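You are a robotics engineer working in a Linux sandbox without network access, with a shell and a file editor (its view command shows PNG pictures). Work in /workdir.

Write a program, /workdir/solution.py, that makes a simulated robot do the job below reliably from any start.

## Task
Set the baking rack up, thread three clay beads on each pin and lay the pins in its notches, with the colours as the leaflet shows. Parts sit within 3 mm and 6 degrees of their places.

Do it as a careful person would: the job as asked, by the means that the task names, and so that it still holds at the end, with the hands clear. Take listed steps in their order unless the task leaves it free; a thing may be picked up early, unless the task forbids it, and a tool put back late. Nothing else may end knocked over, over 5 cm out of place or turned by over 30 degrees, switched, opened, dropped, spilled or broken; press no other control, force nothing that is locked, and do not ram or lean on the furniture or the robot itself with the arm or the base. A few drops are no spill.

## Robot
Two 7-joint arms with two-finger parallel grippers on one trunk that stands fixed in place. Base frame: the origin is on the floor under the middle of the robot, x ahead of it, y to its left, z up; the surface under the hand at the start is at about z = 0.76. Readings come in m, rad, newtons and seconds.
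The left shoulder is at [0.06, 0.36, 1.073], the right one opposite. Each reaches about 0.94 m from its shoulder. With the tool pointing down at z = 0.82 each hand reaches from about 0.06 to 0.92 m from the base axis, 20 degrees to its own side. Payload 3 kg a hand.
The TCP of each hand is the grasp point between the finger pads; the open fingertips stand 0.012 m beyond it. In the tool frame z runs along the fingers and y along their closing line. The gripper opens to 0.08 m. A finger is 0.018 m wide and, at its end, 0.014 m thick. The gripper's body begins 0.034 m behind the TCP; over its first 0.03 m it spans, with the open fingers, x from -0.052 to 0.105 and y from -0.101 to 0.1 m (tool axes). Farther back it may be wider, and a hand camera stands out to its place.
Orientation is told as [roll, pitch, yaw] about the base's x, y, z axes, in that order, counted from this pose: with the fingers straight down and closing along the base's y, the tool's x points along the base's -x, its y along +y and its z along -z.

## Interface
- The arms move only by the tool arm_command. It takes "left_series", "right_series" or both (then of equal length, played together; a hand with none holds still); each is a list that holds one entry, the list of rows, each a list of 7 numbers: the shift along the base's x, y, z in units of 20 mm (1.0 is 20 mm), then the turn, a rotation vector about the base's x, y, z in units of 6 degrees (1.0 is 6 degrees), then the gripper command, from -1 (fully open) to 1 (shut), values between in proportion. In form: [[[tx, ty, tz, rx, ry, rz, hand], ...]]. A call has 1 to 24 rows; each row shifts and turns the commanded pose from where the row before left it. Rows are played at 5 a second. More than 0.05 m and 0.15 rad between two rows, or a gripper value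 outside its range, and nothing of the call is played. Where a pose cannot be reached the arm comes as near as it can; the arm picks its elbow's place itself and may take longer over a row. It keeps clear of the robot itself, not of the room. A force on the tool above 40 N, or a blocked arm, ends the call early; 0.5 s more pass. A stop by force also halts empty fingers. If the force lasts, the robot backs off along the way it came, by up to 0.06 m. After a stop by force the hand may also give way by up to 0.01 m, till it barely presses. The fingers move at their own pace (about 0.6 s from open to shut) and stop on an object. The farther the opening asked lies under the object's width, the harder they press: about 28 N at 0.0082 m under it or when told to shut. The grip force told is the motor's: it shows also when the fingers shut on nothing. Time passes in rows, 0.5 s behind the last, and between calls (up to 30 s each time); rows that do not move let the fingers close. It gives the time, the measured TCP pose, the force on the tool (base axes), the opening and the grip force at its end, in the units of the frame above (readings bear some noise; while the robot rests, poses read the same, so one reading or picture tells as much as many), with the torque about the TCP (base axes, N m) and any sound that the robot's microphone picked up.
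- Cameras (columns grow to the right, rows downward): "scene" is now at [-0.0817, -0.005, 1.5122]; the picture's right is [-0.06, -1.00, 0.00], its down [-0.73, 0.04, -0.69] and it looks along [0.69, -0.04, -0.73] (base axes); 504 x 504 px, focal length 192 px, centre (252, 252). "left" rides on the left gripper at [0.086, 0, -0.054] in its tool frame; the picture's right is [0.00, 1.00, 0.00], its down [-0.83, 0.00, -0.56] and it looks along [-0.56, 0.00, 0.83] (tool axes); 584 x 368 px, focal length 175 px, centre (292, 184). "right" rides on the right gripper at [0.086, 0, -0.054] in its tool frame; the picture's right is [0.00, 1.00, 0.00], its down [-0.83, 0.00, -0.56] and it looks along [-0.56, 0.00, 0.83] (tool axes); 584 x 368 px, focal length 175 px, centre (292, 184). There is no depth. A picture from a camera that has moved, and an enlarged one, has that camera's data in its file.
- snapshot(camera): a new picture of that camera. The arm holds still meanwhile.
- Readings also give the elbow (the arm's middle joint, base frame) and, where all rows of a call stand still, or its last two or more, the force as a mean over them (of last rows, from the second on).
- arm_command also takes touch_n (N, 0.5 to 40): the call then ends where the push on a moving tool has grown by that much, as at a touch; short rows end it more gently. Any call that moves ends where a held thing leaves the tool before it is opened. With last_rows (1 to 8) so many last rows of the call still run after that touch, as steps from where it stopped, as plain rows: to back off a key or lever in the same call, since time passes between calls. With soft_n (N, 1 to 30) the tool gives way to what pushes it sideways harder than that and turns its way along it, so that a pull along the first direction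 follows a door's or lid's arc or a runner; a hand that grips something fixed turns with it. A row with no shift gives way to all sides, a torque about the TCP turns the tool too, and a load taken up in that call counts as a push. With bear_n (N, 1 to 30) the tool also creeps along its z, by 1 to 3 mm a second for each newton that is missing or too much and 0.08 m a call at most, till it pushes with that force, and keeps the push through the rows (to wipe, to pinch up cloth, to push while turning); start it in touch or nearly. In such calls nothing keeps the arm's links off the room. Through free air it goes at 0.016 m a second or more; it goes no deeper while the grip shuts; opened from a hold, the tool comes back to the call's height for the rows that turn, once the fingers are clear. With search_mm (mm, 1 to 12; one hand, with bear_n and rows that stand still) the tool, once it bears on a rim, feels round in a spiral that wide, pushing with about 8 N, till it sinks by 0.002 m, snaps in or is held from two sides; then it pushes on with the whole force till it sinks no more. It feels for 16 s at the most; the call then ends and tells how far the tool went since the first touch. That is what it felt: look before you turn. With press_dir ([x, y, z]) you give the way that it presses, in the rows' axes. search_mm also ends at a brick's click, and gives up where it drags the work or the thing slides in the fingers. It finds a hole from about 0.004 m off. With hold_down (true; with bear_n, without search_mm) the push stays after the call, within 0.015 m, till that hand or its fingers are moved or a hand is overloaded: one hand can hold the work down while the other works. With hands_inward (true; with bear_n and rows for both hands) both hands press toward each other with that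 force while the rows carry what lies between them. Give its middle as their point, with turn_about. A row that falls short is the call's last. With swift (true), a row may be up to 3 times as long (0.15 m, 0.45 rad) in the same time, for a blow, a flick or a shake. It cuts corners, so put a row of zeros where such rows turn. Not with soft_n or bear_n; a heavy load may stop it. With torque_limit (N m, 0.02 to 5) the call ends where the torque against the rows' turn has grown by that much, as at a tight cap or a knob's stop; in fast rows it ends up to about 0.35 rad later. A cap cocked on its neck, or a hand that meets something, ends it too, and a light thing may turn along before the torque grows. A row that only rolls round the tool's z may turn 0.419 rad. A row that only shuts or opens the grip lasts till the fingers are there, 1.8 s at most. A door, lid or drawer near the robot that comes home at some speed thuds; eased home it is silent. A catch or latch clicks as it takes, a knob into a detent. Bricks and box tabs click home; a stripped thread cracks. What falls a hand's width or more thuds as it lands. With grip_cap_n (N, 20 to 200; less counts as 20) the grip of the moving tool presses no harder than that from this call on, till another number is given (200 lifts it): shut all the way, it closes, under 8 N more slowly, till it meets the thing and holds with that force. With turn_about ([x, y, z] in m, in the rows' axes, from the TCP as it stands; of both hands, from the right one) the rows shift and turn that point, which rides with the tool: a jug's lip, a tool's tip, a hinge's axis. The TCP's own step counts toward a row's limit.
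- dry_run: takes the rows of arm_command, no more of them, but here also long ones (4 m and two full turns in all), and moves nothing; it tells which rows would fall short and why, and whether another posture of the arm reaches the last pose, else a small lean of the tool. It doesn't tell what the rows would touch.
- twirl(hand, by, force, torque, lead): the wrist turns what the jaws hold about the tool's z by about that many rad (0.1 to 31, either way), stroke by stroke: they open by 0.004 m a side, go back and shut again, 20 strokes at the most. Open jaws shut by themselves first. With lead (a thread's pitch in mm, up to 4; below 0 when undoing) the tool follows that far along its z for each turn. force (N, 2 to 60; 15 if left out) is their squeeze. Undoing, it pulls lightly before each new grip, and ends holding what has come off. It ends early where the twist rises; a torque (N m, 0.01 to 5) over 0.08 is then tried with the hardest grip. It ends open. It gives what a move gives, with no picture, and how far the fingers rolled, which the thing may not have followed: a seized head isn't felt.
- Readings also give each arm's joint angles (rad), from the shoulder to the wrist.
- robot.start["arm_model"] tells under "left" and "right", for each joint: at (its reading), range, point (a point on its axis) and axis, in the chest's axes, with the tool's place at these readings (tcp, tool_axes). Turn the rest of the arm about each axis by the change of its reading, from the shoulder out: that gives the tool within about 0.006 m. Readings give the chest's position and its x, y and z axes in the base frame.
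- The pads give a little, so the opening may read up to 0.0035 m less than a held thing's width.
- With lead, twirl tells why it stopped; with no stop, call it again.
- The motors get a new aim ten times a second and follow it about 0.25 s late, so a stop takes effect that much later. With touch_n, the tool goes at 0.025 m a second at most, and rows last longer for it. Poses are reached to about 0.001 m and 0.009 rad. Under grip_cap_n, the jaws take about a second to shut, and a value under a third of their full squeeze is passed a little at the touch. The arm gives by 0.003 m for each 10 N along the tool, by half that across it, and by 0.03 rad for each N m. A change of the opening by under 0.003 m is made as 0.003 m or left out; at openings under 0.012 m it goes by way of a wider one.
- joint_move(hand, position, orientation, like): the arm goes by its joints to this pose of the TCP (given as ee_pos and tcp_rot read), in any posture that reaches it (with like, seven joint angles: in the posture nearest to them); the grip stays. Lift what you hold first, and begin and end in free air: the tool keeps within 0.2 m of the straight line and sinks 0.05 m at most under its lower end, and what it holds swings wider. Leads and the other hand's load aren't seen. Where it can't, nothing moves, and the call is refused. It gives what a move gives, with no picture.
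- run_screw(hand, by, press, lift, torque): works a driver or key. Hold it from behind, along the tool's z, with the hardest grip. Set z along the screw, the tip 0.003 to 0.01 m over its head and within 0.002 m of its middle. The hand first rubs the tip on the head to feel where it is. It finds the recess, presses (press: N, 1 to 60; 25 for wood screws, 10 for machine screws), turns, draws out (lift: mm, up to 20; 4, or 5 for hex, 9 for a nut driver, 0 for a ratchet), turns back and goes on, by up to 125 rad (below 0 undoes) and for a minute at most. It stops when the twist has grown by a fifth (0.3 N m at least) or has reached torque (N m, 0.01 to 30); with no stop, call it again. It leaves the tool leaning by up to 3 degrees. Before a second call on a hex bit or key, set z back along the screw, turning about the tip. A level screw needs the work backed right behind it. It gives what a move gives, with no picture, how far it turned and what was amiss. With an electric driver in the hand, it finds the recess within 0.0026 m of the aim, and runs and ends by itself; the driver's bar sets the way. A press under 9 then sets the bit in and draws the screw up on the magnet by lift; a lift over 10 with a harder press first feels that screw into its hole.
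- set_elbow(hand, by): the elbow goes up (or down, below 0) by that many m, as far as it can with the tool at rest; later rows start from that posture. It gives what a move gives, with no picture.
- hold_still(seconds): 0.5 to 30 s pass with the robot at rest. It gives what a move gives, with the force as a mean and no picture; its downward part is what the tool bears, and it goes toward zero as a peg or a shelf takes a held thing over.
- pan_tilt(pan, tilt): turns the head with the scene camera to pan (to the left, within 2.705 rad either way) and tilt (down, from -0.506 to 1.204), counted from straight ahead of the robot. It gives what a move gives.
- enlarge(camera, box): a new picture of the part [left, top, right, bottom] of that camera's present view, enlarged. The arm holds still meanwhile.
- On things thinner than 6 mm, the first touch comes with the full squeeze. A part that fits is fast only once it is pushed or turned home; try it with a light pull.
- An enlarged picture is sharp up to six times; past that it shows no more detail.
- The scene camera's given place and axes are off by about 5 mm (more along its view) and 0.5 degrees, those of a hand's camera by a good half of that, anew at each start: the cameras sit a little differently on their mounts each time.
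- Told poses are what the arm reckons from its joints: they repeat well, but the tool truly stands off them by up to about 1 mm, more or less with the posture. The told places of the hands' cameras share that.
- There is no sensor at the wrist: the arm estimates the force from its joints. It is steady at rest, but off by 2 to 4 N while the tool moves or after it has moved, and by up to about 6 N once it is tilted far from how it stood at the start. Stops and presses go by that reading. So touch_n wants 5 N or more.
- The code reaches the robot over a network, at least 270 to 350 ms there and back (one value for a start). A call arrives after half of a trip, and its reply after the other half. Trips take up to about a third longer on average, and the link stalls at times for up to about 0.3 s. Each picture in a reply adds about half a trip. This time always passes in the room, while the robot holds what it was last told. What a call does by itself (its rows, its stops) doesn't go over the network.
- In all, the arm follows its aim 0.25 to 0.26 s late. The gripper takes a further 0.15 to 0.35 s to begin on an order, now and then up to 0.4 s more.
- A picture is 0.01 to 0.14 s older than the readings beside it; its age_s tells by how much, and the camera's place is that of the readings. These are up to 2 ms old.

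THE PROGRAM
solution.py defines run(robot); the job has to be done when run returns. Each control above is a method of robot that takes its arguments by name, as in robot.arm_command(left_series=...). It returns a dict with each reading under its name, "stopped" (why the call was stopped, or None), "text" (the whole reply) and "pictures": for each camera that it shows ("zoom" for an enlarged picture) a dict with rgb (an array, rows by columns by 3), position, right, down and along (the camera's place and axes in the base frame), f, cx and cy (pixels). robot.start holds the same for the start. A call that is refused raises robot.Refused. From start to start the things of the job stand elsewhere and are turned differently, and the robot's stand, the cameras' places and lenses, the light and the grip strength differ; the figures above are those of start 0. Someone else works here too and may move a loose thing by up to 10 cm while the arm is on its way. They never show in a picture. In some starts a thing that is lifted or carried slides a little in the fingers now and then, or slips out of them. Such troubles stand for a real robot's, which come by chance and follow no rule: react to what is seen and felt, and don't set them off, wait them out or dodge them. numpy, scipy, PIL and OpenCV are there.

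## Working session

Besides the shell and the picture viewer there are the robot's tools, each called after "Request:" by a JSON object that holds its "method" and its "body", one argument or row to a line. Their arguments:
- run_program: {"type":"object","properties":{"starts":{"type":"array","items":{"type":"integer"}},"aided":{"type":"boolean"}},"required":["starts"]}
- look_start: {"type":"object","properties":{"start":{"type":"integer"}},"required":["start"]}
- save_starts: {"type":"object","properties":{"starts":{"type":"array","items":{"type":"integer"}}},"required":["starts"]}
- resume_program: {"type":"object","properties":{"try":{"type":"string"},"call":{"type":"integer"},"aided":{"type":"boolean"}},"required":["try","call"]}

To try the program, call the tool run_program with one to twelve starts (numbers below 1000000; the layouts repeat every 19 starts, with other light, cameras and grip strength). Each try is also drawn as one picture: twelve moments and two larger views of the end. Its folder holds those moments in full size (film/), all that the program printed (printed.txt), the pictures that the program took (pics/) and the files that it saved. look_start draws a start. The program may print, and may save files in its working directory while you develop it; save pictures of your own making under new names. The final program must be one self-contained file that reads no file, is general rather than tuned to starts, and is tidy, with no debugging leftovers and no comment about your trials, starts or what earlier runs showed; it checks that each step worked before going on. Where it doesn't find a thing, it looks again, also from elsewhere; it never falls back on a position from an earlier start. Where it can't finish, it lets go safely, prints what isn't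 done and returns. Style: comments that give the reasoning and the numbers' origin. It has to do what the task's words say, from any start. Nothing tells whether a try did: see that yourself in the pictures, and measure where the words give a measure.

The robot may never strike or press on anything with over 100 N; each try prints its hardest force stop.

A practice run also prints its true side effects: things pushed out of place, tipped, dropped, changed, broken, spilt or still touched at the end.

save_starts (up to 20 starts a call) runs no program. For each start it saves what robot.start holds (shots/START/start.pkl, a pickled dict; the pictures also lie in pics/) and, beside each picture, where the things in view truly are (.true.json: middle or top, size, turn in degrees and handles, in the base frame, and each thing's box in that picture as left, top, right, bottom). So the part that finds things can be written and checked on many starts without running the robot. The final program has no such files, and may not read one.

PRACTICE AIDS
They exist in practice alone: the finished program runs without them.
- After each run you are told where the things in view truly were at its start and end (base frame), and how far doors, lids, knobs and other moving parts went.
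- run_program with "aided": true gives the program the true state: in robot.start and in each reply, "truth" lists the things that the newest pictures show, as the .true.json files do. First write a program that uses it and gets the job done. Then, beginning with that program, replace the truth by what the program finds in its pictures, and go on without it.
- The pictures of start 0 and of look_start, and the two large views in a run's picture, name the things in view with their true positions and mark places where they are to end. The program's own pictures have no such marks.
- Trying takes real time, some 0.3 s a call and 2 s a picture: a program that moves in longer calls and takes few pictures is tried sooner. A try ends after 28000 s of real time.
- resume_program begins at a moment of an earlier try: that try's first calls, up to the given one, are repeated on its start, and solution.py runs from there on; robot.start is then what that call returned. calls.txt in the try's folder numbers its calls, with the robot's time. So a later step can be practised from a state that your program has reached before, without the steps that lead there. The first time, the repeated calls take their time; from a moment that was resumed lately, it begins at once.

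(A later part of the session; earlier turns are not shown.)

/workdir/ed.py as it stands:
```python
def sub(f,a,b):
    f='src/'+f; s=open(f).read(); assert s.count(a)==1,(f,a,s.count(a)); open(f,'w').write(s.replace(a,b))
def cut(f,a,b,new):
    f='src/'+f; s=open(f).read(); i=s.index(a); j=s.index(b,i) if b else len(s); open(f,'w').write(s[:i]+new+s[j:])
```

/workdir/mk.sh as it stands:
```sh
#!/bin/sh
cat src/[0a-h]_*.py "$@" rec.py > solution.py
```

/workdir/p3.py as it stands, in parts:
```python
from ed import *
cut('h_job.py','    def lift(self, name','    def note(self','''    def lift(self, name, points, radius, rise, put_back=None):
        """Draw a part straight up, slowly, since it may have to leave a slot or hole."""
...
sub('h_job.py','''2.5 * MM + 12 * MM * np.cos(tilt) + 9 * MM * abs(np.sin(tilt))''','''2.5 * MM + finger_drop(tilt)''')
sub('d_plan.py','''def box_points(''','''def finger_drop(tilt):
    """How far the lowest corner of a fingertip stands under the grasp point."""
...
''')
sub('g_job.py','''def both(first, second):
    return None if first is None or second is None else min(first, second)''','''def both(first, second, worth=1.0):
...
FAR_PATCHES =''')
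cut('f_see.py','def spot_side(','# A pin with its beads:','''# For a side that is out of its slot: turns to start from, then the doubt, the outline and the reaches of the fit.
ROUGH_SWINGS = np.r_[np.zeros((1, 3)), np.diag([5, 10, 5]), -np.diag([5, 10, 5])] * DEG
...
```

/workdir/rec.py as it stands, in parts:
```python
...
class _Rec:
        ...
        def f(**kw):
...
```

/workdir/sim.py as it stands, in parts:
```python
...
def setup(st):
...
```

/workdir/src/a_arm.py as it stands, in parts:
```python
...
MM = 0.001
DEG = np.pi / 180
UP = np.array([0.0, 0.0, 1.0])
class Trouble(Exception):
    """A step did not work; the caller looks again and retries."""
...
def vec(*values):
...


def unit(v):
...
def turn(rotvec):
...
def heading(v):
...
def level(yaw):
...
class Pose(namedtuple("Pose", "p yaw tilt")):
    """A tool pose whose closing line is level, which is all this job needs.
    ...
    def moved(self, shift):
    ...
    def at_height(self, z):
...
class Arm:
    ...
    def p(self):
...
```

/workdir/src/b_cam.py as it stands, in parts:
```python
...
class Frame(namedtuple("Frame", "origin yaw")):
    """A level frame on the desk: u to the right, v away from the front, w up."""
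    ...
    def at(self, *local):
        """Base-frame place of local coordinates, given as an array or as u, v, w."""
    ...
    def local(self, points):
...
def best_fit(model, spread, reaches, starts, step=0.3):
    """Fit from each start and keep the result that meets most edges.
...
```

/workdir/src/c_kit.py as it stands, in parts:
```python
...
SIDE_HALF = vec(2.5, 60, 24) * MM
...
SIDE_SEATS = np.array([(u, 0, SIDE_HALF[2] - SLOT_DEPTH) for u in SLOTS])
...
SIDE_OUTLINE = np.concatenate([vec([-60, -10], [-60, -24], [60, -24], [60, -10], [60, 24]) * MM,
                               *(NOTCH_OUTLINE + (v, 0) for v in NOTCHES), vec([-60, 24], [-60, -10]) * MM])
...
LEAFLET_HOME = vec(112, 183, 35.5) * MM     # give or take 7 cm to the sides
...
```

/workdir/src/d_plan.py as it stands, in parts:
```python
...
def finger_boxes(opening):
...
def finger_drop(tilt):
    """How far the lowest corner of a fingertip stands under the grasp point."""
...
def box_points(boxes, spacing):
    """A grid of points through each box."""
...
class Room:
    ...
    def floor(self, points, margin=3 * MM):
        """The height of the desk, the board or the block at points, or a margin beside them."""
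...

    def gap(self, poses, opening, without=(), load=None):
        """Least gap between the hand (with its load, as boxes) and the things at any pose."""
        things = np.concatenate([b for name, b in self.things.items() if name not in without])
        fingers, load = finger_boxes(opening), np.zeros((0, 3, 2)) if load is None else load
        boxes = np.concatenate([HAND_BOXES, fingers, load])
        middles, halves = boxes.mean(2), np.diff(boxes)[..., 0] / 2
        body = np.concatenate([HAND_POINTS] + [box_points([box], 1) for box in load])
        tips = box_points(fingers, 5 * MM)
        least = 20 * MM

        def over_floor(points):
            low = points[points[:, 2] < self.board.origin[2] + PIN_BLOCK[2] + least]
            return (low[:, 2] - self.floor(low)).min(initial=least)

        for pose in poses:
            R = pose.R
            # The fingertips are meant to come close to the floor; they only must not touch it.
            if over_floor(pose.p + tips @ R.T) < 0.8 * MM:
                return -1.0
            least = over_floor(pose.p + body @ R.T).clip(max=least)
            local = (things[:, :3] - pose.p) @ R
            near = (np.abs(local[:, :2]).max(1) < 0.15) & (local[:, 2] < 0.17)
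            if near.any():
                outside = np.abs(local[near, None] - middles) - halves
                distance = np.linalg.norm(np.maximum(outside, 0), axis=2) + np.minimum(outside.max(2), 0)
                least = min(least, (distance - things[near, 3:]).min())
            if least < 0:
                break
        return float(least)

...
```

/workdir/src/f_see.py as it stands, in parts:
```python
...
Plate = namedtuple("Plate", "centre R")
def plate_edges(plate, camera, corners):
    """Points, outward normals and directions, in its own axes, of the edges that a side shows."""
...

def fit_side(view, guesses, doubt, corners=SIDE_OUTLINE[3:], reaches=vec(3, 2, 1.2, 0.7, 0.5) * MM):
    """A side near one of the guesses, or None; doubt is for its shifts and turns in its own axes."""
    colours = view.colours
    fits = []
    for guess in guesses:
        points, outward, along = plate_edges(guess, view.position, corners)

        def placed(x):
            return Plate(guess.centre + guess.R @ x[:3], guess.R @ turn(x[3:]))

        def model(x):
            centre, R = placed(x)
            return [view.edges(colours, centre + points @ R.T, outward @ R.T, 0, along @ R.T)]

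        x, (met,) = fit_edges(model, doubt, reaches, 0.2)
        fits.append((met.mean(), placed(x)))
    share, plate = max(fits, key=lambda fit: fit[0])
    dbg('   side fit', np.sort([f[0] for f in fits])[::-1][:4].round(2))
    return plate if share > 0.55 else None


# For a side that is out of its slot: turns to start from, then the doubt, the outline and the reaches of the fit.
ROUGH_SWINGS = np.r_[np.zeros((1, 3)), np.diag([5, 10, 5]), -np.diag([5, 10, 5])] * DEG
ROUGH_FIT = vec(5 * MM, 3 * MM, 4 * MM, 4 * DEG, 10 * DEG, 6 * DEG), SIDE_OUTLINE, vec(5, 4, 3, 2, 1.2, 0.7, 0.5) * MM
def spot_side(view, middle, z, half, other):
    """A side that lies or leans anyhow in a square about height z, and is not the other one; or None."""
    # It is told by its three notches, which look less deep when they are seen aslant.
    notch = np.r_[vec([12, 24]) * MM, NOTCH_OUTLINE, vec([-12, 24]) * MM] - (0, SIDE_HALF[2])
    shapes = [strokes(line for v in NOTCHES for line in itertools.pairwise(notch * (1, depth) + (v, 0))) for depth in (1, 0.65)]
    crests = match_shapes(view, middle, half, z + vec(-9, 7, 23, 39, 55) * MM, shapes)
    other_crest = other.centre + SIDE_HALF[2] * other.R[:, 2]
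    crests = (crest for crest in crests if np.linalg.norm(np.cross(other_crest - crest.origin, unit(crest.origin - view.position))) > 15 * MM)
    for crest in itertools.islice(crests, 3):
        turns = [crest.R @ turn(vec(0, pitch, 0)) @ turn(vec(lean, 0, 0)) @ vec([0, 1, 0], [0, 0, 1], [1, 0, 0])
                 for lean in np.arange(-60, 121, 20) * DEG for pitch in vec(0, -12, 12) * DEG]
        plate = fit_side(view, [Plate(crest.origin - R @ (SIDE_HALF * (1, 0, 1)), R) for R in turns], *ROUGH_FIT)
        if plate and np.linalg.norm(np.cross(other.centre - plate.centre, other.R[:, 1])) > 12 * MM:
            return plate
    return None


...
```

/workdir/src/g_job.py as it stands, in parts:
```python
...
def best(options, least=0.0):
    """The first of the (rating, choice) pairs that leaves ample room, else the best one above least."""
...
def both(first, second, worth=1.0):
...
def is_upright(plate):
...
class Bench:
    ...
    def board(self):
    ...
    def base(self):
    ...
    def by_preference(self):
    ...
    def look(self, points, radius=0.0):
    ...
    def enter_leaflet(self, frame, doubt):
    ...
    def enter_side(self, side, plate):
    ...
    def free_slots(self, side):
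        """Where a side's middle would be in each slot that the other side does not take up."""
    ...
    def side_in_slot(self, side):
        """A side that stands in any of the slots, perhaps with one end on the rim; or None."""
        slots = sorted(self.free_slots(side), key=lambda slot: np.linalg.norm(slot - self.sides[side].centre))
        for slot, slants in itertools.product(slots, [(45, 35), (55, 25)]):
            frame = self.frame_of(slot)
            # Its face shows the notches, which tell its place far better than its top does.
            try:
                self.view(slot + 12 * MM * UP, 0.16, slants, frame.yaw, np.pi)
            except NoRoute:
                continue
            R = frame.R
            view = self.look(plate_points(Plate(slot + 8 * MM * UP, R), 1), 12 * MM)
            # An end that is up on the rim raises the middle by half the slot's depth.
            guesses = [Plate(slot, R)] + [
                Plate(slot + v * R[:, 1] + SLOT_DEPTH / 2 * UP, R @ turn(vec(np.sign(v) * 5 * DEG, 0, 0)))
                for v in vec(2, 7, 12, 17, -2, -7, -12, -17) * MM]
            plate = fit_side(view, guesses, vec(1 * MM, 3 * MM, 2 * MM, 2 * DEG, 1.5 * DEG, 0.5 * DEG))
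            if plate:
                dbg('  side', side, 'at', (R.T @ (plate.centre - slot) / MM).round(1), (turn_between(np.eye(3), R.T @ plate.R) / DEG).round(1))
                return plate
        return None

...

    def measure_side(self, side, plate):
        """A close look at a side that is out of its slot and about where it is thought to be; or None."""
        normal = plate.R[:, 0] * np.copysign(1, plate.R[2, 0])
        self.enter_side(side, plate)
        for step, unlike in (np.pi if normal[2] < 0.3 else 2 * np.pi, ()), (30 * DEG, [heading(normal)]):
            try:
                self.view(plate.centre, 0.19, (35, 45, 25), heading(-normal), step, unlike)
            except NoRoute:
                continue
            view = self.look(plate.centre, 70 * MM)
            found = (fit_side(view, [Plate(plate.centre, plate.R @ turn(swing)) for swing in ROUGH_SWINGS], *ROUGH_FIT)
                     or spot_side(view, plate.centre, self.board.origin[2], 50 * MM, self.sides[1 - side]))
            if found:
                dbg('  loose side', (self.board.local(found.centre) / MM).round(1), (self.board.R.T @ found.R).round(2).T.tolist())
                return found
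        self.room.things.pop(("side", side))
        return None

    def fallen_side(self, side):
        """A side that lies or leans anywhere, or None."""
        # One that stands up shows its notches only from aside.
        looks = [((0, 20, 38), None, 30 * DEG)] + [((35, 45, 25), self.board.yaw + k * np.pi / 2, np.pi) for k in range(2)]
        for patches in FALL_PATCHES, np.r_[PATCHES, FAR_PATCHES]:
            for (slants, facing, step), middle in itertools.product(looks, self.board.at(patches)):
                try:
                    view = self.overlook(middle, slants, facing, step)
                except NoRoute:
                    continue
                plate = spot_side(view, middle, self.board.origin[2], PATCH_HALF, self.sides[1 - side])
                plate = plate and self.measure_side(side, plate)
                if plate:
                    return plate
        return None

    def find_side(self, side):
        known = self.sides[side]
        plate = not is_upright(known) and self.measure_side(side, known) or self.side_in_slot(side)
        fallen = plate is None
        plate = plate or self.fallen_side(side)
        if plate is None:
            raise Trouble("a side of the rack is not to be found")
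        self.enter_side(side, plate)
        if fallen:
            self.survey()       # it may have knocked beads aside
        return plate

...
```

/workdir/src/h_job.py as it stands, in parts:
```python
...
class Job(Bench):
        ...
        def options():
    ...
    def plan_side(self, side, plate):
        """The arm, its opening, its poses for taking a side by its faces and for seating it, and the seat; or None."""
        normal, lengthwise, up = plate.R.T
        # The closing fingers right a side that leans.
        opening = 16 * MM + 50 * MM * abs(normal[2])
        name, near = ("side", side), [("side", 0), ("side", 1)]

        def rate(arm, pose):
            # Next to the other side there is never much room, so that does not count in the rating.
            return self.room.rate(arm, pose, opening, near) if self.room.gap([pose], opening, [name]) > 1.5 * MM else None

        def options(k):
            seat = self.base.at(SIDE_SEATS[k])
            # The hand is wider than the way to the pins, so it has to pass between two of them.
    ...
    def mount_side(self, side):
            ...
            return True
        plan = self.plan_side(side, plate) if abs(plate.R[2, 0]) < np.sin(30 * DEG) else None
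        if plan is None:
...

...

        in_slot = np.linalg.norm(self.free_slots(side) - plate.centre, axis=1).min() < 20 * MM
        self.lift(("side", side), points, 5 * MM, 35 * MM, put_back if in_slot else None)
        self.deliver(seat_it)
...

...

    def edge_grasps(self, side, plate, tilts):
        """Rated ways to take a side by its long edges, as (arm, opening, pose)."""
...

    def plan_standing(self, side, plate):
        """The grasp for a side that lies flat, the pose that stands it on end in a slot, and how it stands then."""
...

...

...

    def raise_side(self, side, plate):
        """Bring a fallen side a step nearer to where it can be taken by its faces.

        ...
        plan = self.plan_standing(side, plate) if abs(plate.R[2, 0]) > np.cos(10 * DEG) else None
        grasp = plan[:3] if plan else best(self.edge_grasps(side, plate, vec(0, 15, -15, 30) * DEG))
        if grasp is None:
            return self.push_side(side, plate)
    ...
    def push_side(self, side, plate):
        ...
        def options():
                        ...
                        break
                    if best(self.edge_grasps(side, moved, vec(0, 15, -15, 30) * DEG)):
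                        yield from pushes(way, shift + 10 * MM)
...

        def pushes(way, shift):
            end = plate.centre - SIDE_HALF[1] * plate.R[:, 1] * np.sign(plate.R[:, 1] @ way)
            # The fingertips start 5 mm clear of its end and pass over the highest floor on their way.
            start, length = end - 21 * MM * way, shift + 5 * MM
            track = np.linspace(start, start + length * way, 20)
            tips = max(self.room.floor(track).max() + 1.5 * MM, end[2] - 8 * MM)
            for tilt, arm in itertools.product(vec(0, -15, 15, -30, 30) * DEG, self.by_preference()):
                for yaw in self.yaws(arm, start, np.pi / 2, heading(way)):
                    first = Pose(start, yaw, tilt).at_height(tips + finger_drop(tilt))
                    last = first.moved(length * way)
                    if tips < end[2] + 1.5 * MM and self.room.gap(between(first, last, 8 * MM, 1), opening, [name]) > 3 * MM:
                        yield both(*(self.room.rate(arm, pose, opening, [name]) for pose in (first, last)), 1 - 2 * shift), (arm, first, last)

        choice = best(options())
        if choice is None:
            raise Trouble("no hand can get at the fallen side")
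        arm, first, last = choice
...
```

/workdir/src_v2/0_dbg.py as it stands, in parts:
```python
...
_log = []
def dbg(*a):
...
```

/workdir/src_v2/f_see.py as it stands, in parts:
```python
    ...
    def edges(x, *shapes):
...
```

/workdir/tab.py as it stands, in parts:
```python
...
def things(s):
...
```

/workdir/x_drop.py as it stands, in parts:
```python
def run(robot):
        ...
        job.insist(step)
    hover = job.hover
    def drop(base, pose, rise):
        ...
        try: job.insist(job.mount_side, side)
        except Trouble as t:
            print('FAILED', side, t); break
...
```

View /workdir/v/a.png

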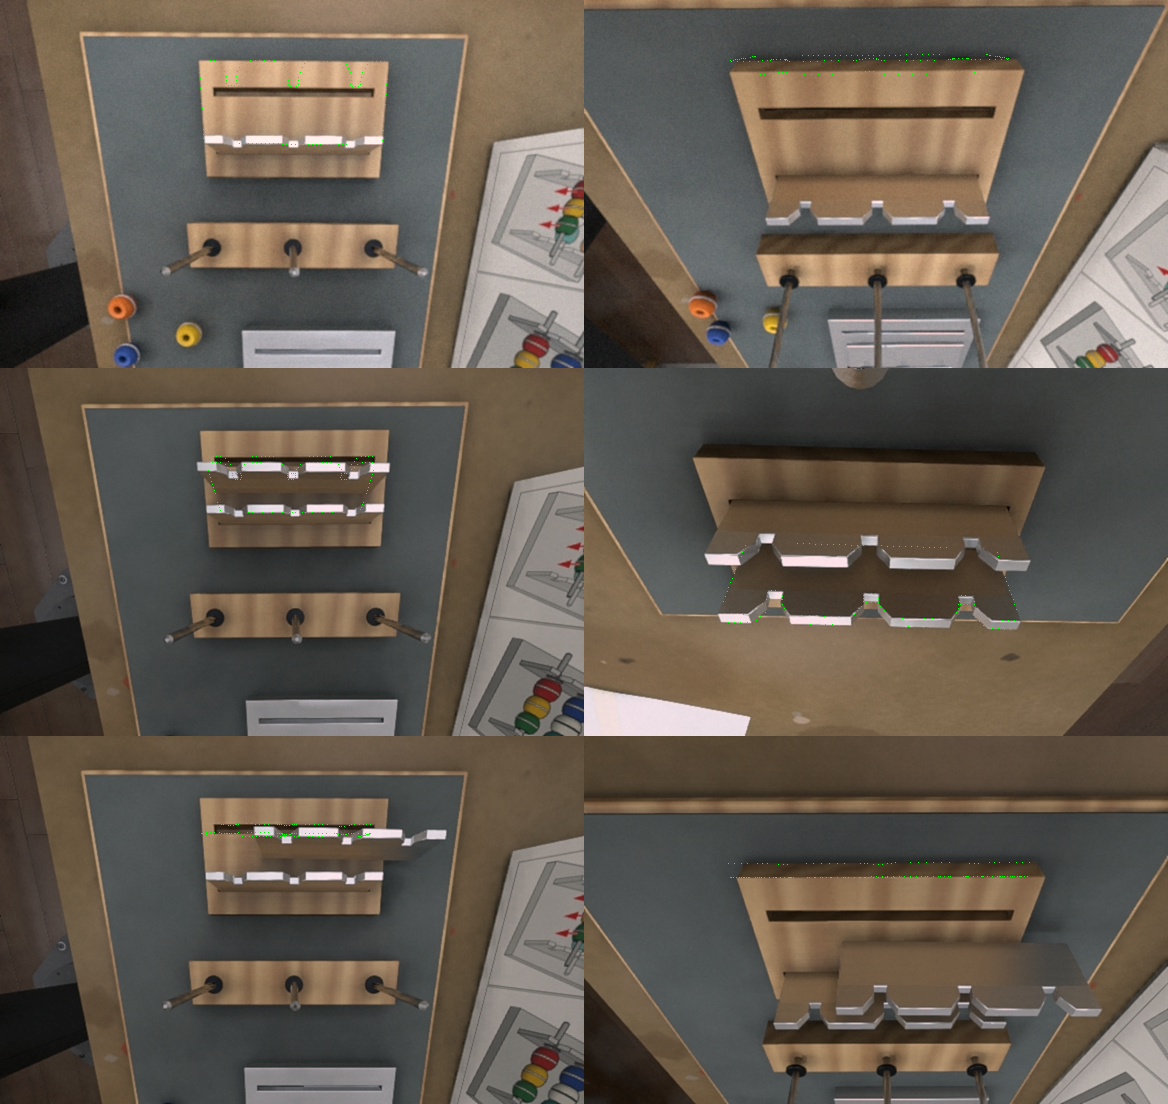

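```bash
cd /workdir && cat > p4.py <<'EOF'
from ed import *
cut('f_see.py','def fit_side(view, guesses','# For a side that is out of its slot','''def fit_side(views, guesses, doubt, corners=SIDE_OUTLINE[3:], reaches=vec(3, 2, 1.2, 0.7, 0.5) * MM):
    """A side near one of the guesses, or None; doubt is for its shifts and turns in its own axes."""
    channels = [view.colours for view in views]
    fits = []
    for guess in guesses:
        shown = [plate_edges(guess, view.position, corners) for view in views]

        def placed(x):
            return Plate(guess.centre + guess.R @ x[:3], guess.R @ turn(x[3:]))

        def model(x):
            centre, R = placed(x)
            return [view.edges(channel, centre + points @ R.T, outward @ R.T, 0, along @ R.T)
                    for view, channel, (points, outward, along) in zip(views, channels, shown)]

        x, met = best_fit(model, doubt, reaches, [None], 0.2)
        plate = placed(x)
        # Seen edge on, its outline is a mere line, which any straight edge would match.
        face_on = max(abs(unit(plate.centre - view.position) @ plate.R[:, 0]) for view in views) > 0.35
        fits.append(((met.mean() + met.min()) / 2 * face_on, plate))
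    share, plate = max(fits, key=lambda fit: fit[0])
    dbg('   side fit', len(views), np.sort([f[0] for f in fits])[::-1][:4].round(2))
    return plate if share > 0.55 else None


''')
sub('f_see.py','plate = fit_side(view, [Plate(crest','plate = fit_side([view], [Plate(crest')
sub('f_see.py','np.diag([5, 10, 5]), -np.diag([5, 10, 5])] * DEG','np.diag([5, 10, 5]), -np.diag([5, 10, 5]), vec([0, 20, 0], [0, -20, 0])] * DEG')
sub('g_job.py','plate = fit_side(view, guesses, vec(1','plate = fit_side([view], guesses, vec(1')
cut('g_job.py','    def measure_side(self, side, plate):','    def fallen_side','''    def in_slot(self, side, plate):
        offsets = (self.free_slots(side) - plate.centre) @ plate.R
        return is_upright(plate) and (np.abs(offsets) < vec(4, 20, 8) * MM).all(1).any()

    def measure_side(self, side, plate):
        """A side that is out of its slot and about where it is thought to be, or None.  Its lean takes two looks."""
        self.enter_side(side, plate)
        edge = min(plate.R.T[1:], key=lambda axis: abs(axis[2]))
        views, yaws, guesses = [], [], [plate]
        for step in vec(90, 90, 30, 30) * DEG:
            try:
                self.view(plate.centre, 0.19, (35, 45, 25), heading(edge) + 45 * DEG, step, yaws[-1:])
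            except NoRoute:
                continue
            yaws.append(self.active.pose.yaw)
            views.append(self.look(plate.centre, 80 * MM))
            guesses += filter(None, [spot_side(views[-1], plate.centre, self.board.origin[2], 50 * MM, self.sides[1 - side])])
            starts = [Plate(guess.centre, guess.R @ turn(swing)) for guess in guesses for swing in ROUGH_SWINGS]
            found = len(views) > 1 and fit_side(views[-2:], starts, *ROUGH_FIT)
            if found:
                dbg('  loose side', (self.board.local(found.centre) / MM).round(1), (self.board.R.T @ found.R).round(2).T.tolist(),
                    [((self.board.local(np.array(t['centre'])) / MM).round().tolist(), t['tilt']) for t in self.active.readings.get('truth', []) if 'side' in t['name'] and t['tilt']])
                return found
        self.room.things.pop(("side", side))
        return None

''')
sub('g_job.py','plate = not is_upright(known) and self.measure_side','plate = not self.in_slot(side, known) and self.measure_side')
sub('h_job.py','''        in_slot = np.linalg.norm(self.free_slots(side) - plate.centre, axis=1).min() < 20 * MM
''','')
sub('h_job.py','put_back if in_slot else None)','put_back if self.in_slot(side, plate) else None)')
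sub('d_plan.py','''    def gap(self, poses''','''    def skim(self, pose, opening):
        """The pose at the height at which the fingers just clear the floor."""
        fingers = pose.p + box_points(finger_boxes(opening), 5 * MM) @ pose.R.T
        return pose.moved(((self.floor(fingers) - fingers[:, 2]).max() + 1.5 * MM) * UP)

    def gap(self, poses''')
cut('h_job.py','    def edge_grasps(self','    def plan_standing','''    def edge_grasps(self, side, plate, tilts=vec(0, 15, -15, 30) * DEG):
        """Rated ways to take a side by its long edges, as (arm, opening, pose)."""
        lengthwise = plate.R[:, 1]
        half_width, half_height = np.abs(np.array([level(heading(lengthwise) + np.pi / 2), UP]) @ plate.R * (1, 0, 1)) @ SIDE_HALF
        opening = 2 * half_width + 14 * MM
        # The fingers are a little wider than a notch, but hold best between two.
        for tilt, along, arm in itertools.product(tilts, vec(20, -20, 54, -54, 10, -10, 30, -30, 46, -46) * MM, self.by_preference()):
            point = plate.centre + along * lengthwise
            for yaw in self.yaws(arm, point, np.pi, heading(lengthwise)):
                pose = self.room.skim(Pose(point, yaw, tilt), opening)
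                # The heights seen are good to 2 mm, and the fingers are to hold the lower edge as well.
                under = point[2] - half_height - pose.p[2] + finger_drop(tilt)
                if under > -4.5 * MM:
                    yield self.room.rate(arm, pose, opening, [("side", side)]), (arm, opening, pose.moved(max(under - 5 * MM, 0) * UP))

''')
sub('h_job.py','best(self.edge_grasps(side, plate, vec(0, 15, -15, 30) * DEG))\n        if grasp','best(self.edge_grasps(side, plate))\n        if grasp')
sub('h_job.py','if best(self.edge_grasps(side, moved, vec(0, 15, -15, 30) * DEG)):','if self.plan_side(side, moved) or best(self.edge_grasps(side, moved)):')
cut('h_job.py','        def pushes(way, shift):','        choice = best(options())\n        if choice is None:\n            raise Trouble("no hand can get at the fallen','''        def pushes(way, shift):
            end = plate.centre - SIDE_HALF[1] * plate.R[:, 1] * np.sign(plate.R[:, 1] @ way)
            for aside, tilt, arm in itertools.product(vec(0, 10, -10, 20, -20) * MM, vec(0, -15, 15, -30, 30) * DEG, self.by_preference()):
                # The fingertips start 5 mm clear of its end and pass over the highest floor on their way.
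                start = end + aside * plate.R[:, 2] - 22 * MM * way
                for yaw in self.yaws(arm, start, np.pi / 2, heading(way)):
                    track = [Pose(start + gone * way, yaw, tilt) for gone in np.linspace(0, shift + 5 * MM, 12)]
                    z = max(start[2] - 8 * MM + finger_drop(tilt), *(self.room.skim(pose, opening).p[2] for pose in track))
                    track = [pose.at_height(z) for pose in track]
                    if z - finger_drop(tilt) < start[2] + 1.5 * MM and self.room.gap(track, opening, [name]) > 3 * MM:
                        ratings = (self.room.rate(arm, pose, opening, [name]) for pose in (track[0], track[-1]))
                        yield both(*ratings, 1 - 2 * shift - 5 * abs(aside)), (arm, track[0], track[-1])

''')
sub('h_job.py','''        # The closing fingers right a side that leans.
''','''        # The closing fingers right a side that leans.
        if abs(normal[2]) > np.sin(30 * DEG):
            return None
''')
sub('h_job.py','plan = self.plan_side(side, plate) if abs(plate.R[2, 0]) < np.sin(30 * DEG) else None','plan = self.plan_side(side, plate)')
EOF
python p4.py && cat > t_fall3.py <<'EOF'
from sim import *
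class Stop(Exception): pass
def P(j,c,R): 
    R=np.array(R,float).T; u,_,v=np.linalg.svd(R); return Plate(j.board.at(vec(*c)*MM),j.board.R@u@v)
def lean(u,v,z,deg,yaw=90):
    d=deg*DEG; R=turn(UP*(yaw-90)*DEG)@np.c_[[-np.sin(d),0,np.cos(d)],[0,1,0],[-np.cos(d),0,-np.sin(d)]]; return (u,v,z),R.T
cases=[('edge24',1,lean(-68.4,-12.5,-2,24)),('edge15',0,lean(-82.3,-1.4,-4,15)),('over',0,lean(-58.7,10,2.5,0)),('edge15b',0,lean(-82.6,32,-4,15)),
 ('corr',0,lean(-92,-20,-11.5,0)),('holder',0,lean(-238,-25,24,90)),('h|b',0,lean(-172,-25,0,33)),('base',0,lean(4,3,2.5,0,2)),('base1',1,lean(20,30,2.5,0,80))]
for st in map(int,sys.argv[1:]):
    out=[]
    for name,side,(c,R) in cases:
        j=setup(st); j.leaflet=Frame(j.board.at(LEAFLET_HOME), j.board.yaw); j.enter_leaflet(j.leaflet,0)
        if side: j.enter_side(0,Plate(j.base.at(SIDE_SEATS[0]),j.base.R))
        pl=P(j,c,R); j.enter_side(side,pl); t0=time.time()
        def stop(*a): raise Stop
        j.travel=stop; dev._log.clear()
        try:
            if j.plan_side(side,pl): dbg('face')
            else: j.raise_side(side,pl)
        except Stop: pass
        except Trouble: dbg('NONE')
        out.append('%s: %s (%.0fs)'%(name,dev._log[-1].replace('array','').replace('  ',' '),time.time()-t0))
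    print(st,'; '.join(out))
EOF
(timeout 560 python t_fall3.py 0 3 7 8 4 > /tmp/a.txt 2>&1 &); timeout 560 python t_fall3.py 1 10 2 5 9; sleep 15; cat /tmp/a.txt
```

```text
1 edge24: push right -15 [ 0. 65. 0.] (2s); edge15: push right -15 [ 0. 55. 0.] (2s); over: edge grasp left -15 (75, ([-255., -25.,  50.])) (0s); edge15b: edge grasp left 0 None (0s); corr: push right -15 [ 0. 65. 0.] (2s); holder: push left 0 [ 0. 45. 0.] (4s); h|b: push left -30 [ 0. 65. 0.] (2s); base: edge grasp left 35 (-55, ([-255., -25.,  50.])) (0s); base1: edge grasp right -15 (75, ([38., -0., 50.])) (0s)
10 edge24: push right -15 [ 0. 65. 0.] (2s); edge15: push right -15 [ 0. 55. 0.] (3s); over: edge grasp left 25 (-65, ([-255., -25.,  50.])) (0s); edge15b: edge grasp left 0 None (0s); corr: push right -15 [ -0. -95.  0.] (2s); holder: push left 0 [ 0. 45. 0.] (4s); h|b: push left -30 [ 0. 65. 0.] (2s); base: edge grasp left 35 (-55, ([-255., -25.,  50.])) (0s); base1: edge grasp left 25 (-65, ([-255., -25.,  50.])) (1s)
2 edge24: push left 0 [ -0. -65.  0.] (2s); edge15: push left 0 [ 0. 55. 0.] (3s); over: edge grasp left 25 (-65, ([-255., -25.,  50.])) (1s); edge15b: edge grasp left 0 None (0s); corr: NONE (2s); holder: push left 0 [ -0. -45.  0.] (4s); h|b: push left -30 [ 0. 65. 0.] (2s); base: edge grasp left 35 (-55, ([-255., -25.,  50.])) (0s); base1: edge grasp left 25 (-65, ([-255., -25.,  50.])) (0s)
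5 edge24: push left 0 [ -0. -95.  0.] (3s); edge15: push left 0 [ 0. 55. 0.] (3s); over: edge grasp left 25 (-65, ([-255., -25.,  50.])) (0s); edge15b: edge grasp left 0 None (0s); corr: NONE (2s); holder: push left 0 [ -0. -45.  0.] (4s); h|b: push left -30 [ 0. 65. 0.] (2s); base: edge grasp left 35 (-55, ([-255., -25.,  50.])) (0s); base1: edge grasp left 25 (-65, ([-255., -25.,  50.])) (0s)
9 edge24: push left 0 [ 0. 65. 0.] (3s); edge15: push left 0 [ 0. 55. 0.] (3s); over: edge grasp left 25 (-65, ([-255., -25.,  50.])) (0s); edge15b: edge grasp left 0 None (0s); corr: push left -15 [ -0. -105.  0.] (3s); holder: push left 0 [ 0. 45. 0.] (4s); h|b: push left -30 [ 0. 65. 0.] (2s); base: edge grasp left 35 (-55, ([-255., -25.,  50.])) (0s); base1: edge grasp left 25 (-65, ([-215., -25.,  50.])) (0s)
0 edge24: push left -15 [ 0. 65. 0.] (3s); edge15: push left -15 [-0. 55. 0.] (3s); over: edge grasp right 25 (-65, ([38., 0., 50.])) (0s); edge15b: edge grasp right 0 None (0s); corr: push left -15 [ 0. 65. 0.] (2s); holder: push left 30 [ 0. -45.  0.] (4s); h|b: NONE (2s); base: edge grasp left 35 (-55, ([38., 0., 50.])) (1s); base1: edge grasp left -15 (75, ([38., 0., 50.])) (0s)
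3 edge24: NONE (2s); edge15: NONE (2s); over: edge grasp left 0 None (0s); edge15b: NONE (2s); corr: push right -15 [ -0. -65.  0.] (2s); holder: NONE (4s); h|b: NONE (2s); base: edge grasp left -15 (75, ([-38., -0., 50.])) (1s); base1: edge grasp right 25 (-65, ([38., 0., 50.])) (0s)
7 edge24: push left -15 [ 0. 65. 0.] (3s); edge15: push left -15 [-0. 55. 0.] (3s); over: edge grasp right 25 (-65, ([-38., -0., 50.])) (1s); edge15b: edge grasp right 0 None (0s); corr: push left -15 [ 0. 65. 0.] (3s); holder: NONE (4s); h|b: NONE (2s); base: edge grasp right 35 (-55, ([-38., -0., 50.])) (0s); base1: edge grasp right 25 (-65, ([38., 0., 50.])) (0s)
8 edge24: push left -15 [ 0. 65. 0.] (3s); edge15: push left -15 [ 0. 65. 0.] (3s); over: edge grasp right -15 (75, ([-38., -0., 50.])) (1s); edge15b: push left -15 [ 0. 35. 0.] (0s); corr: push right -15 [ -0. -65.  0.] (2s); holder: NONE (4s); h|b: NONE (2s); base: edge grasp left 35 (-55, ([38., 0., 50.])) (1s); base1: edge grasp right 25 (-65, ([38., 0., 50.])) (0s)
4 edge24: push left -15 [ 0. 65. 0.] (3s); edge15: push left -15 [-0. 55. 0.] (3s); over: edge grasp right 25 (-65, ([38., 0., 50.])) (0s); edge15b: edge grasp right 0 None (0s); corr: push left -15 [ 0. 65. 0.] (2s); holder: NONE (4s); h|b: NONE (2s); base: edge grasp left 35 (-55, ([38., 0., 50.])) (1s); base1: edge grasp right 25 (-65, ([38., 0., 50.])) (0s)
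```

```bash
cd /workdir && sed -i 's/^    hover = job.hover/    hover = job.hover\n    note = job.note\n    def quiet(t):\n        dbg("TROUBLE", t, job.active.readings["time_s"])\n        job.room.mishaps.append(job.heading_for); quiet.n = quiet.n + 1 if "no hand" in str(t) else 0\n        if quiet.n > 1: raise SystemError("stuck")\n    job.note = quiet; quiet.n = 0/' x_drop.py && sed -i 's/except Trouble as t:/except (Trouble, SystemError) as t:/' x_drop.py && ./mk.sh x_drop.py && cat > lg.sh <<'EOF'
#!/bin/sh
# lg.sh RUN N starts...
r=$1; n=$2; shift 2
for s in "$@"; do echo "== $s"; grep -v -E "bead fit|pin fit|side fit|base fit|untwist|  in hand|thread tilt|  dry|shape|board fit|leaflet|  base |  miss|skewer fit" runs/${r}_start$s/dbg.txt | cut -c1-190 | head -$n; done
EOF
chmod +x lg.sh
```

```text
(no output)
```

Request:
{"method": "run_program", "body": {
  "starts": [0,1,7,10],
  "aided": true
}}

```text
start 0: the program ran to its end; ended at 645 s after 303 calls; force stops 0; side effects: none; picture: runs/029_start0/film.png
truly, at the start (base frame, m): notched rack side middle [0.813, 0.198, 0.797], turned -135.0 degrees; notched rack side middle [0.785, 0.17, 0.797], turned -135.0 degrees; bead pin middle [0.686, 0.163, 0.835], turned -135.0 degrees; clay bead middle [0.407, -0.013, 0.779], turned -52.0 degrees; clay bead middle [0.459, 0.106, 0.77], turned -134.0 degrees; clay bead middle [0.573, 0.172, 0.779], turned -41.0 degrees; bead pin middle [0.732, 0.117, 0.835], turned -135.0 degrees; clay bead middle [0.513, -0.226, 0.779], turned 22.0 degrees; clay bead middle [0.39, -0.24, 0.77], turned -61.0 degrees; clay bead middle [0.43, -0.072, 0.779], turned -17.0 degrees; bead pin middle [0.778, 0.071, 0.835], turned -135.0 degrees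; clay bead middle [0.51, 0.148, 0.77], turned -9.0 degrees; clay bead middle [0.598, -0.094, 0.779], turned 1.0 degrees; clay bead middle [0.527, -0.169, 0.779], turned 157.0 degrees; baking rack base middle [0.651, 0.0, 0.776], turned -135.0 degrees; bead board middle [0.622, 0.028, 0.775], turned -135.0 degrees
truly, at the end (base frame, m): notched rack side middle [0.678, 0.027, 0.797], turned -135.0 degrees; notched rack side middle [0.623, -0.027, 0.797], turned -135.0 degrees; bead pin middle [0.686, 0.163, 0.835], turned -135.0 degrees; clay bead middle [0.407, -0.013, 0.779], turned -52.0 degrees; clay bead middle [0.459, 0.106, 0.77], turned -134.0 degrees; clay bead middle [0.574, 0.172, 0.779], turned -41.0 degrees; bead pin middle [0.732, 0.117, 0.835], turned -135.0 degrees; clay bead middle [0.513, -0.226, 0.779], turned 22.0 degrees; clay bead middle [0.43, -0.072, 0.779], turned -17.0 degrees; bead pin middle [0.778, 0.071, 0.835], turned -135.0 degrees; clay bead middle [0.51, 0.148, 0.77], turned -9.0 degrees; clay bead middle [0.598, -0.094, 0.779], turned 1.0 degrees; clay bead middle [0.527, -0.169, 0.779], turned 157.0 degrees; kitchen scale tare button middle [0.445, -0.805, 0.929], slid to -0.0 (shut 0.0, open 0.002)
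truly, parts that move: kitchen scale tare button slides from 0 (shut) to 2 (open) mm: -0 at the start, -0 to -0 on the way, -0 at the end
mounted 0 114.9
mounted 1 635.2

start 1: the program ran to its end; ended at 4370 s after 1671 calls; force stops 0; side effects: bead comb0 is still touched; bead comb1 is still touched; picture: runs/029_start1/film.png
truly, at the start (base frame, m): notched rack side middle [0.635, 0.265, 0.797], turned -90.0 degrees; notched rack side middle [0.635, 0.225, 0.797], turned -90.0 degrees; bead pin middle [0.57, 0.15, 0.835], turned -90.0 degrees; clay bead middle [0.448, -0.086, 0.77], turned 68.0 degrees; clay bead middle [0.583, -0.247, 0.779], turned -13.0 degrees; clay bead middle [0.553, -0.056, 0.779], turned 36.0 degrees; bead pin middle [0.635, 0.15, 0.835], turned -90.0 degrees; clay bead middle [0.506, 0.018, 0.779], turned -9.0 degrees; clay bead middle [0.509, -0.236, 0.779], turned 46.0 degrees; clay bead middle [0.508, -0.068, 0.779], turned -38.0 degrees; bead pin middle [0.7, 0.15, 0.835], turned -90.0 degrees; clay bead middle [0.776, -0.299, 0.77], turned -49.0 degrees; clay bead middle [0.631, -0.224, 0.779], turned -76.0 degrees; clay bead middle [0.635, -0.113, 0.779], turned 73.0 degrees; bead board middle [0.62, 0.01, 0.775], turned -90.0 degrees; baking rack base middle [0.66, 0.01, 0.776], turned -90.0 degrees
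truly, at the end (base frame, m): notched rack side middle [0.635, 0.249, 0.828], turned -90.0 degrees; notched rack side middle [0.635, 0.244, 0.819], turned -90.0 degrees; bead pin middle [0.57, 0.168, 0.835], turned -90.0 degrees; clay bead middle [0.448, -0.086, 0.77], turned 68.0 degrees; clay bead middle [0.581, -0.232, 0.779], turned -13.0 degrees; clay bead middle [0.552, -0.04, 0.779], turned 36.0 degrees; bead pin middle [0.637, 0.168, 0.835], turned -90.0 degrees; clay bead middle [0.505, 0.034, 0.779], turned -9.0 degrees; clay bead middle [0.507, -0.22, 0.779], turned 46.0 degrees; clay bead middle [0.507, -0.052, 0.779], turned -38.0 degrees; bead pin middle [0.7, 0.167, 0.835], turned -90.0 degrees; clay bead middle [0.776, -0.299, 0.77], turned -49.0 degrees; clay bead middle [0.629, -0.209, 0.779], turned -76.0 degrees; clay bead middle [0.634, -0.098, 0.779], turned 73.0 degrees; bead board middle [0.619, 0.025, 0.775], turned -90.0 degrees; baking rack base middle [0.659, 0.025, 0.776], turned -90.0 degrees
truly, parts that move: cat's head turns from -20 (shut) to 20 (open) degrees: -0 at the start, -0 to -0 on the way, -0 at the end; top cupboard drawer slides from 0 (shut) to 475 (open) mm: 0 at the start, 0 to 0 on the way, 0 at the end
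FAILED 0 a step keeps failing
:
  File "solution.py", line 2358, in run
    try: _job(r)
         ~~~~^^^
  File "solution.py", line 2339, in run
    job.insist(job.withdraw)
    ~~~~~~~~~~^^^^^^^^^^^^^^
  File "solution.py", line 2271, in insist
    raise Trouble("a step keeps failing")
<run_path>.Trouble: a step keeps failing

start 7: the program ran to its end; ended at 1344 s after 665 calls; force stops 0; side effects: none; picture: runs/029_start7/film.png
truly, at the start (base frame, m): notched rack side middle [0.849, 0.092, 0.797], turned -135.0 degrees; notched rack side middle [0.82, 0.064, 0.797], turned -135.0 degrees; bead pin middle [0.721, 0.057, 0.835], turned -135.0 degrees; clay bead middle [0.614, 0.075, 0.779], turned 169.0 degrees; clay bead middle [0.619, 0.01, 0.779], turned 24.0 degrees; clay bead middle [0.382, -0.174, 0.779], turned 41.0 degrees; bead pin middle [0.767, 0.011, 0.835], turned -135.0 degrees; clay bead middle [0.544, 0.005, 0.779], turned -15.0 degrees; clay bead middle [0.508, -0.025, 0.779], turned 35.0 degrees; clay bead middle [0.547, -0.206, 0.779], turned 98.0 degrees; bead pin middle [0.813, -0.035, 0.835], turned -135.0 degrees; clay bead middle [0.518, -0.278, 0.779], turned -59.0 degrees; clay bead middle [0.613, -0.242, 0.779], turned -86.0 degrees; bead rack leaflet middle [0.825, -0.302, 0.893], turned -133.0 degrees; burnt clay offcut middle [0.647, -0.541, 0.764], turned -83.0 degrees; burnt clay offcut middle [0.686, -0.53, 0.766], turned -135.0 degrees
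truly, at the end (base frame, m): notched rack side middle [0.714, -0.078, 0.797], turned -135.0 degrees; notched rack side middle [0.66, -0.132, 0.797], turned -135.0 degrees; bead pin middle [0.721, 0.057, 0.835], turned -135.0 degrees; clay bead middle [0.614, 0.075, 0.779], turned 169.0 degrees; clay bead middle [0.619, 0.01, 0.779], turned 24.0 degrees; clay bead middle [0.382, -0.174, 0.779], turned 41.0 degrees; bead pin middle [0.767, 0.011, 0.835], turned -135.0 degrees; clay bead middle [0.544, 0.005, 0.779], turned -15.0 degrees; clay bead middle [0.508, -0.025, 0.779], turned 35.0 degrees; clay bead middle [0.547, -0.206, 0.779], turned 98.0 degrees; clay bead middle [0.518, -0.279, 0.779], turned -59.0 degrees; clay bead middle [0.613, -0.242, 0.779], turned -86.0 degrees
mounted 0 1222.5
mounted 1 1336.2

start 10: the program ran to its end; ended at 711 s after 372 calls; force stops 0; side effects: none; picture: runs/029_start10/film.png
truly, at the start (base frame, m): notched rack side middle [0.585, 0.315, 0.797], turned -90.0 degrees; notched rack side middle [0.585, 0.275, 0.797], turned -90.0 degrees; bead pin middle [0.52, 0.2, 0.835], turned -90.0 degrees; clay bead middle [0.449, -0.071, 0.779], turned 25.0 degrees; clay bead middle [0.616, -0.231, 0.779], turned 174.0 degrees; clay bead middle [0.428, 0.142, 0.779], turned -118.0 degrees; bead pin middle [0.585, 0.2, 0.835], turned -90.0 degrees; clay bead middle [0.425, 0.093, 0.779], turned 162.0 degrees; clay bead middle [0.473, -0.017, 0.779], turned -140.0 degrees; clay bead middle [0.45, -0.293, 0.77], turned 64.0 degrees; bead pin middle [0.65, 0.2, 0.835], turned -90.0 degrees; clay bead middle [0.56, -0.225, 0.779], turned -141.0 degrees; clay bead middle [0.487, 0.115, 0.779],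 turned 55.0 degrees; clay bead middle [0.733, -0.21, 0.77], turned 90.0 degrees; baking rack base middle [0.61, 0.06, 0.776], turned -90.0 degrees; bead board middle [0.57, 0.06, 0.775], turned -90.0 degrees
truly, at the end (base frame, m): notched rack side middle [0.61, 0.097, 0.797], turned -90.0 degrees; notched rack side middle [0.611, 0.02, 0.797], turned -90.0 degrees; bead pin middle [0.52, 0.2, 0.835], turned -90.0 degrees; clay bead middle [0.449, -0.071, 0.779], turned 25.0 degrees; clay bead middle [0.616, -0.231, 0.779], turned 174.0 degrees; clay bead middle [0.428, 0.142, 0.779], turned -118.0 degrees; bead pin middle [0.585, 0.2, 0.835], turned -90.0 degrees; clay bead middle [0.425, 0.093, 0.779], turned 162.0 degrees; clay bead middle [0.473, -0.017, 0.779], turned -140.0 degrees; clay bead middle [0.45, -0.293, 0.77], turned 64.0 degrees; bead pin middle [0.65, 0.2, 0.835], turned -90.0 degrees; clay bead middle [0.56, -0.225, 0.779], turned -141.0 degrees; clay bead middle [0.487, 0.115, 0.779], turned 55.0 degrees; clay bead middle [0.733, -0.21, 0.77], turned 90.0 degrees
mounted 0 617.0
mounted 1 701.8
```

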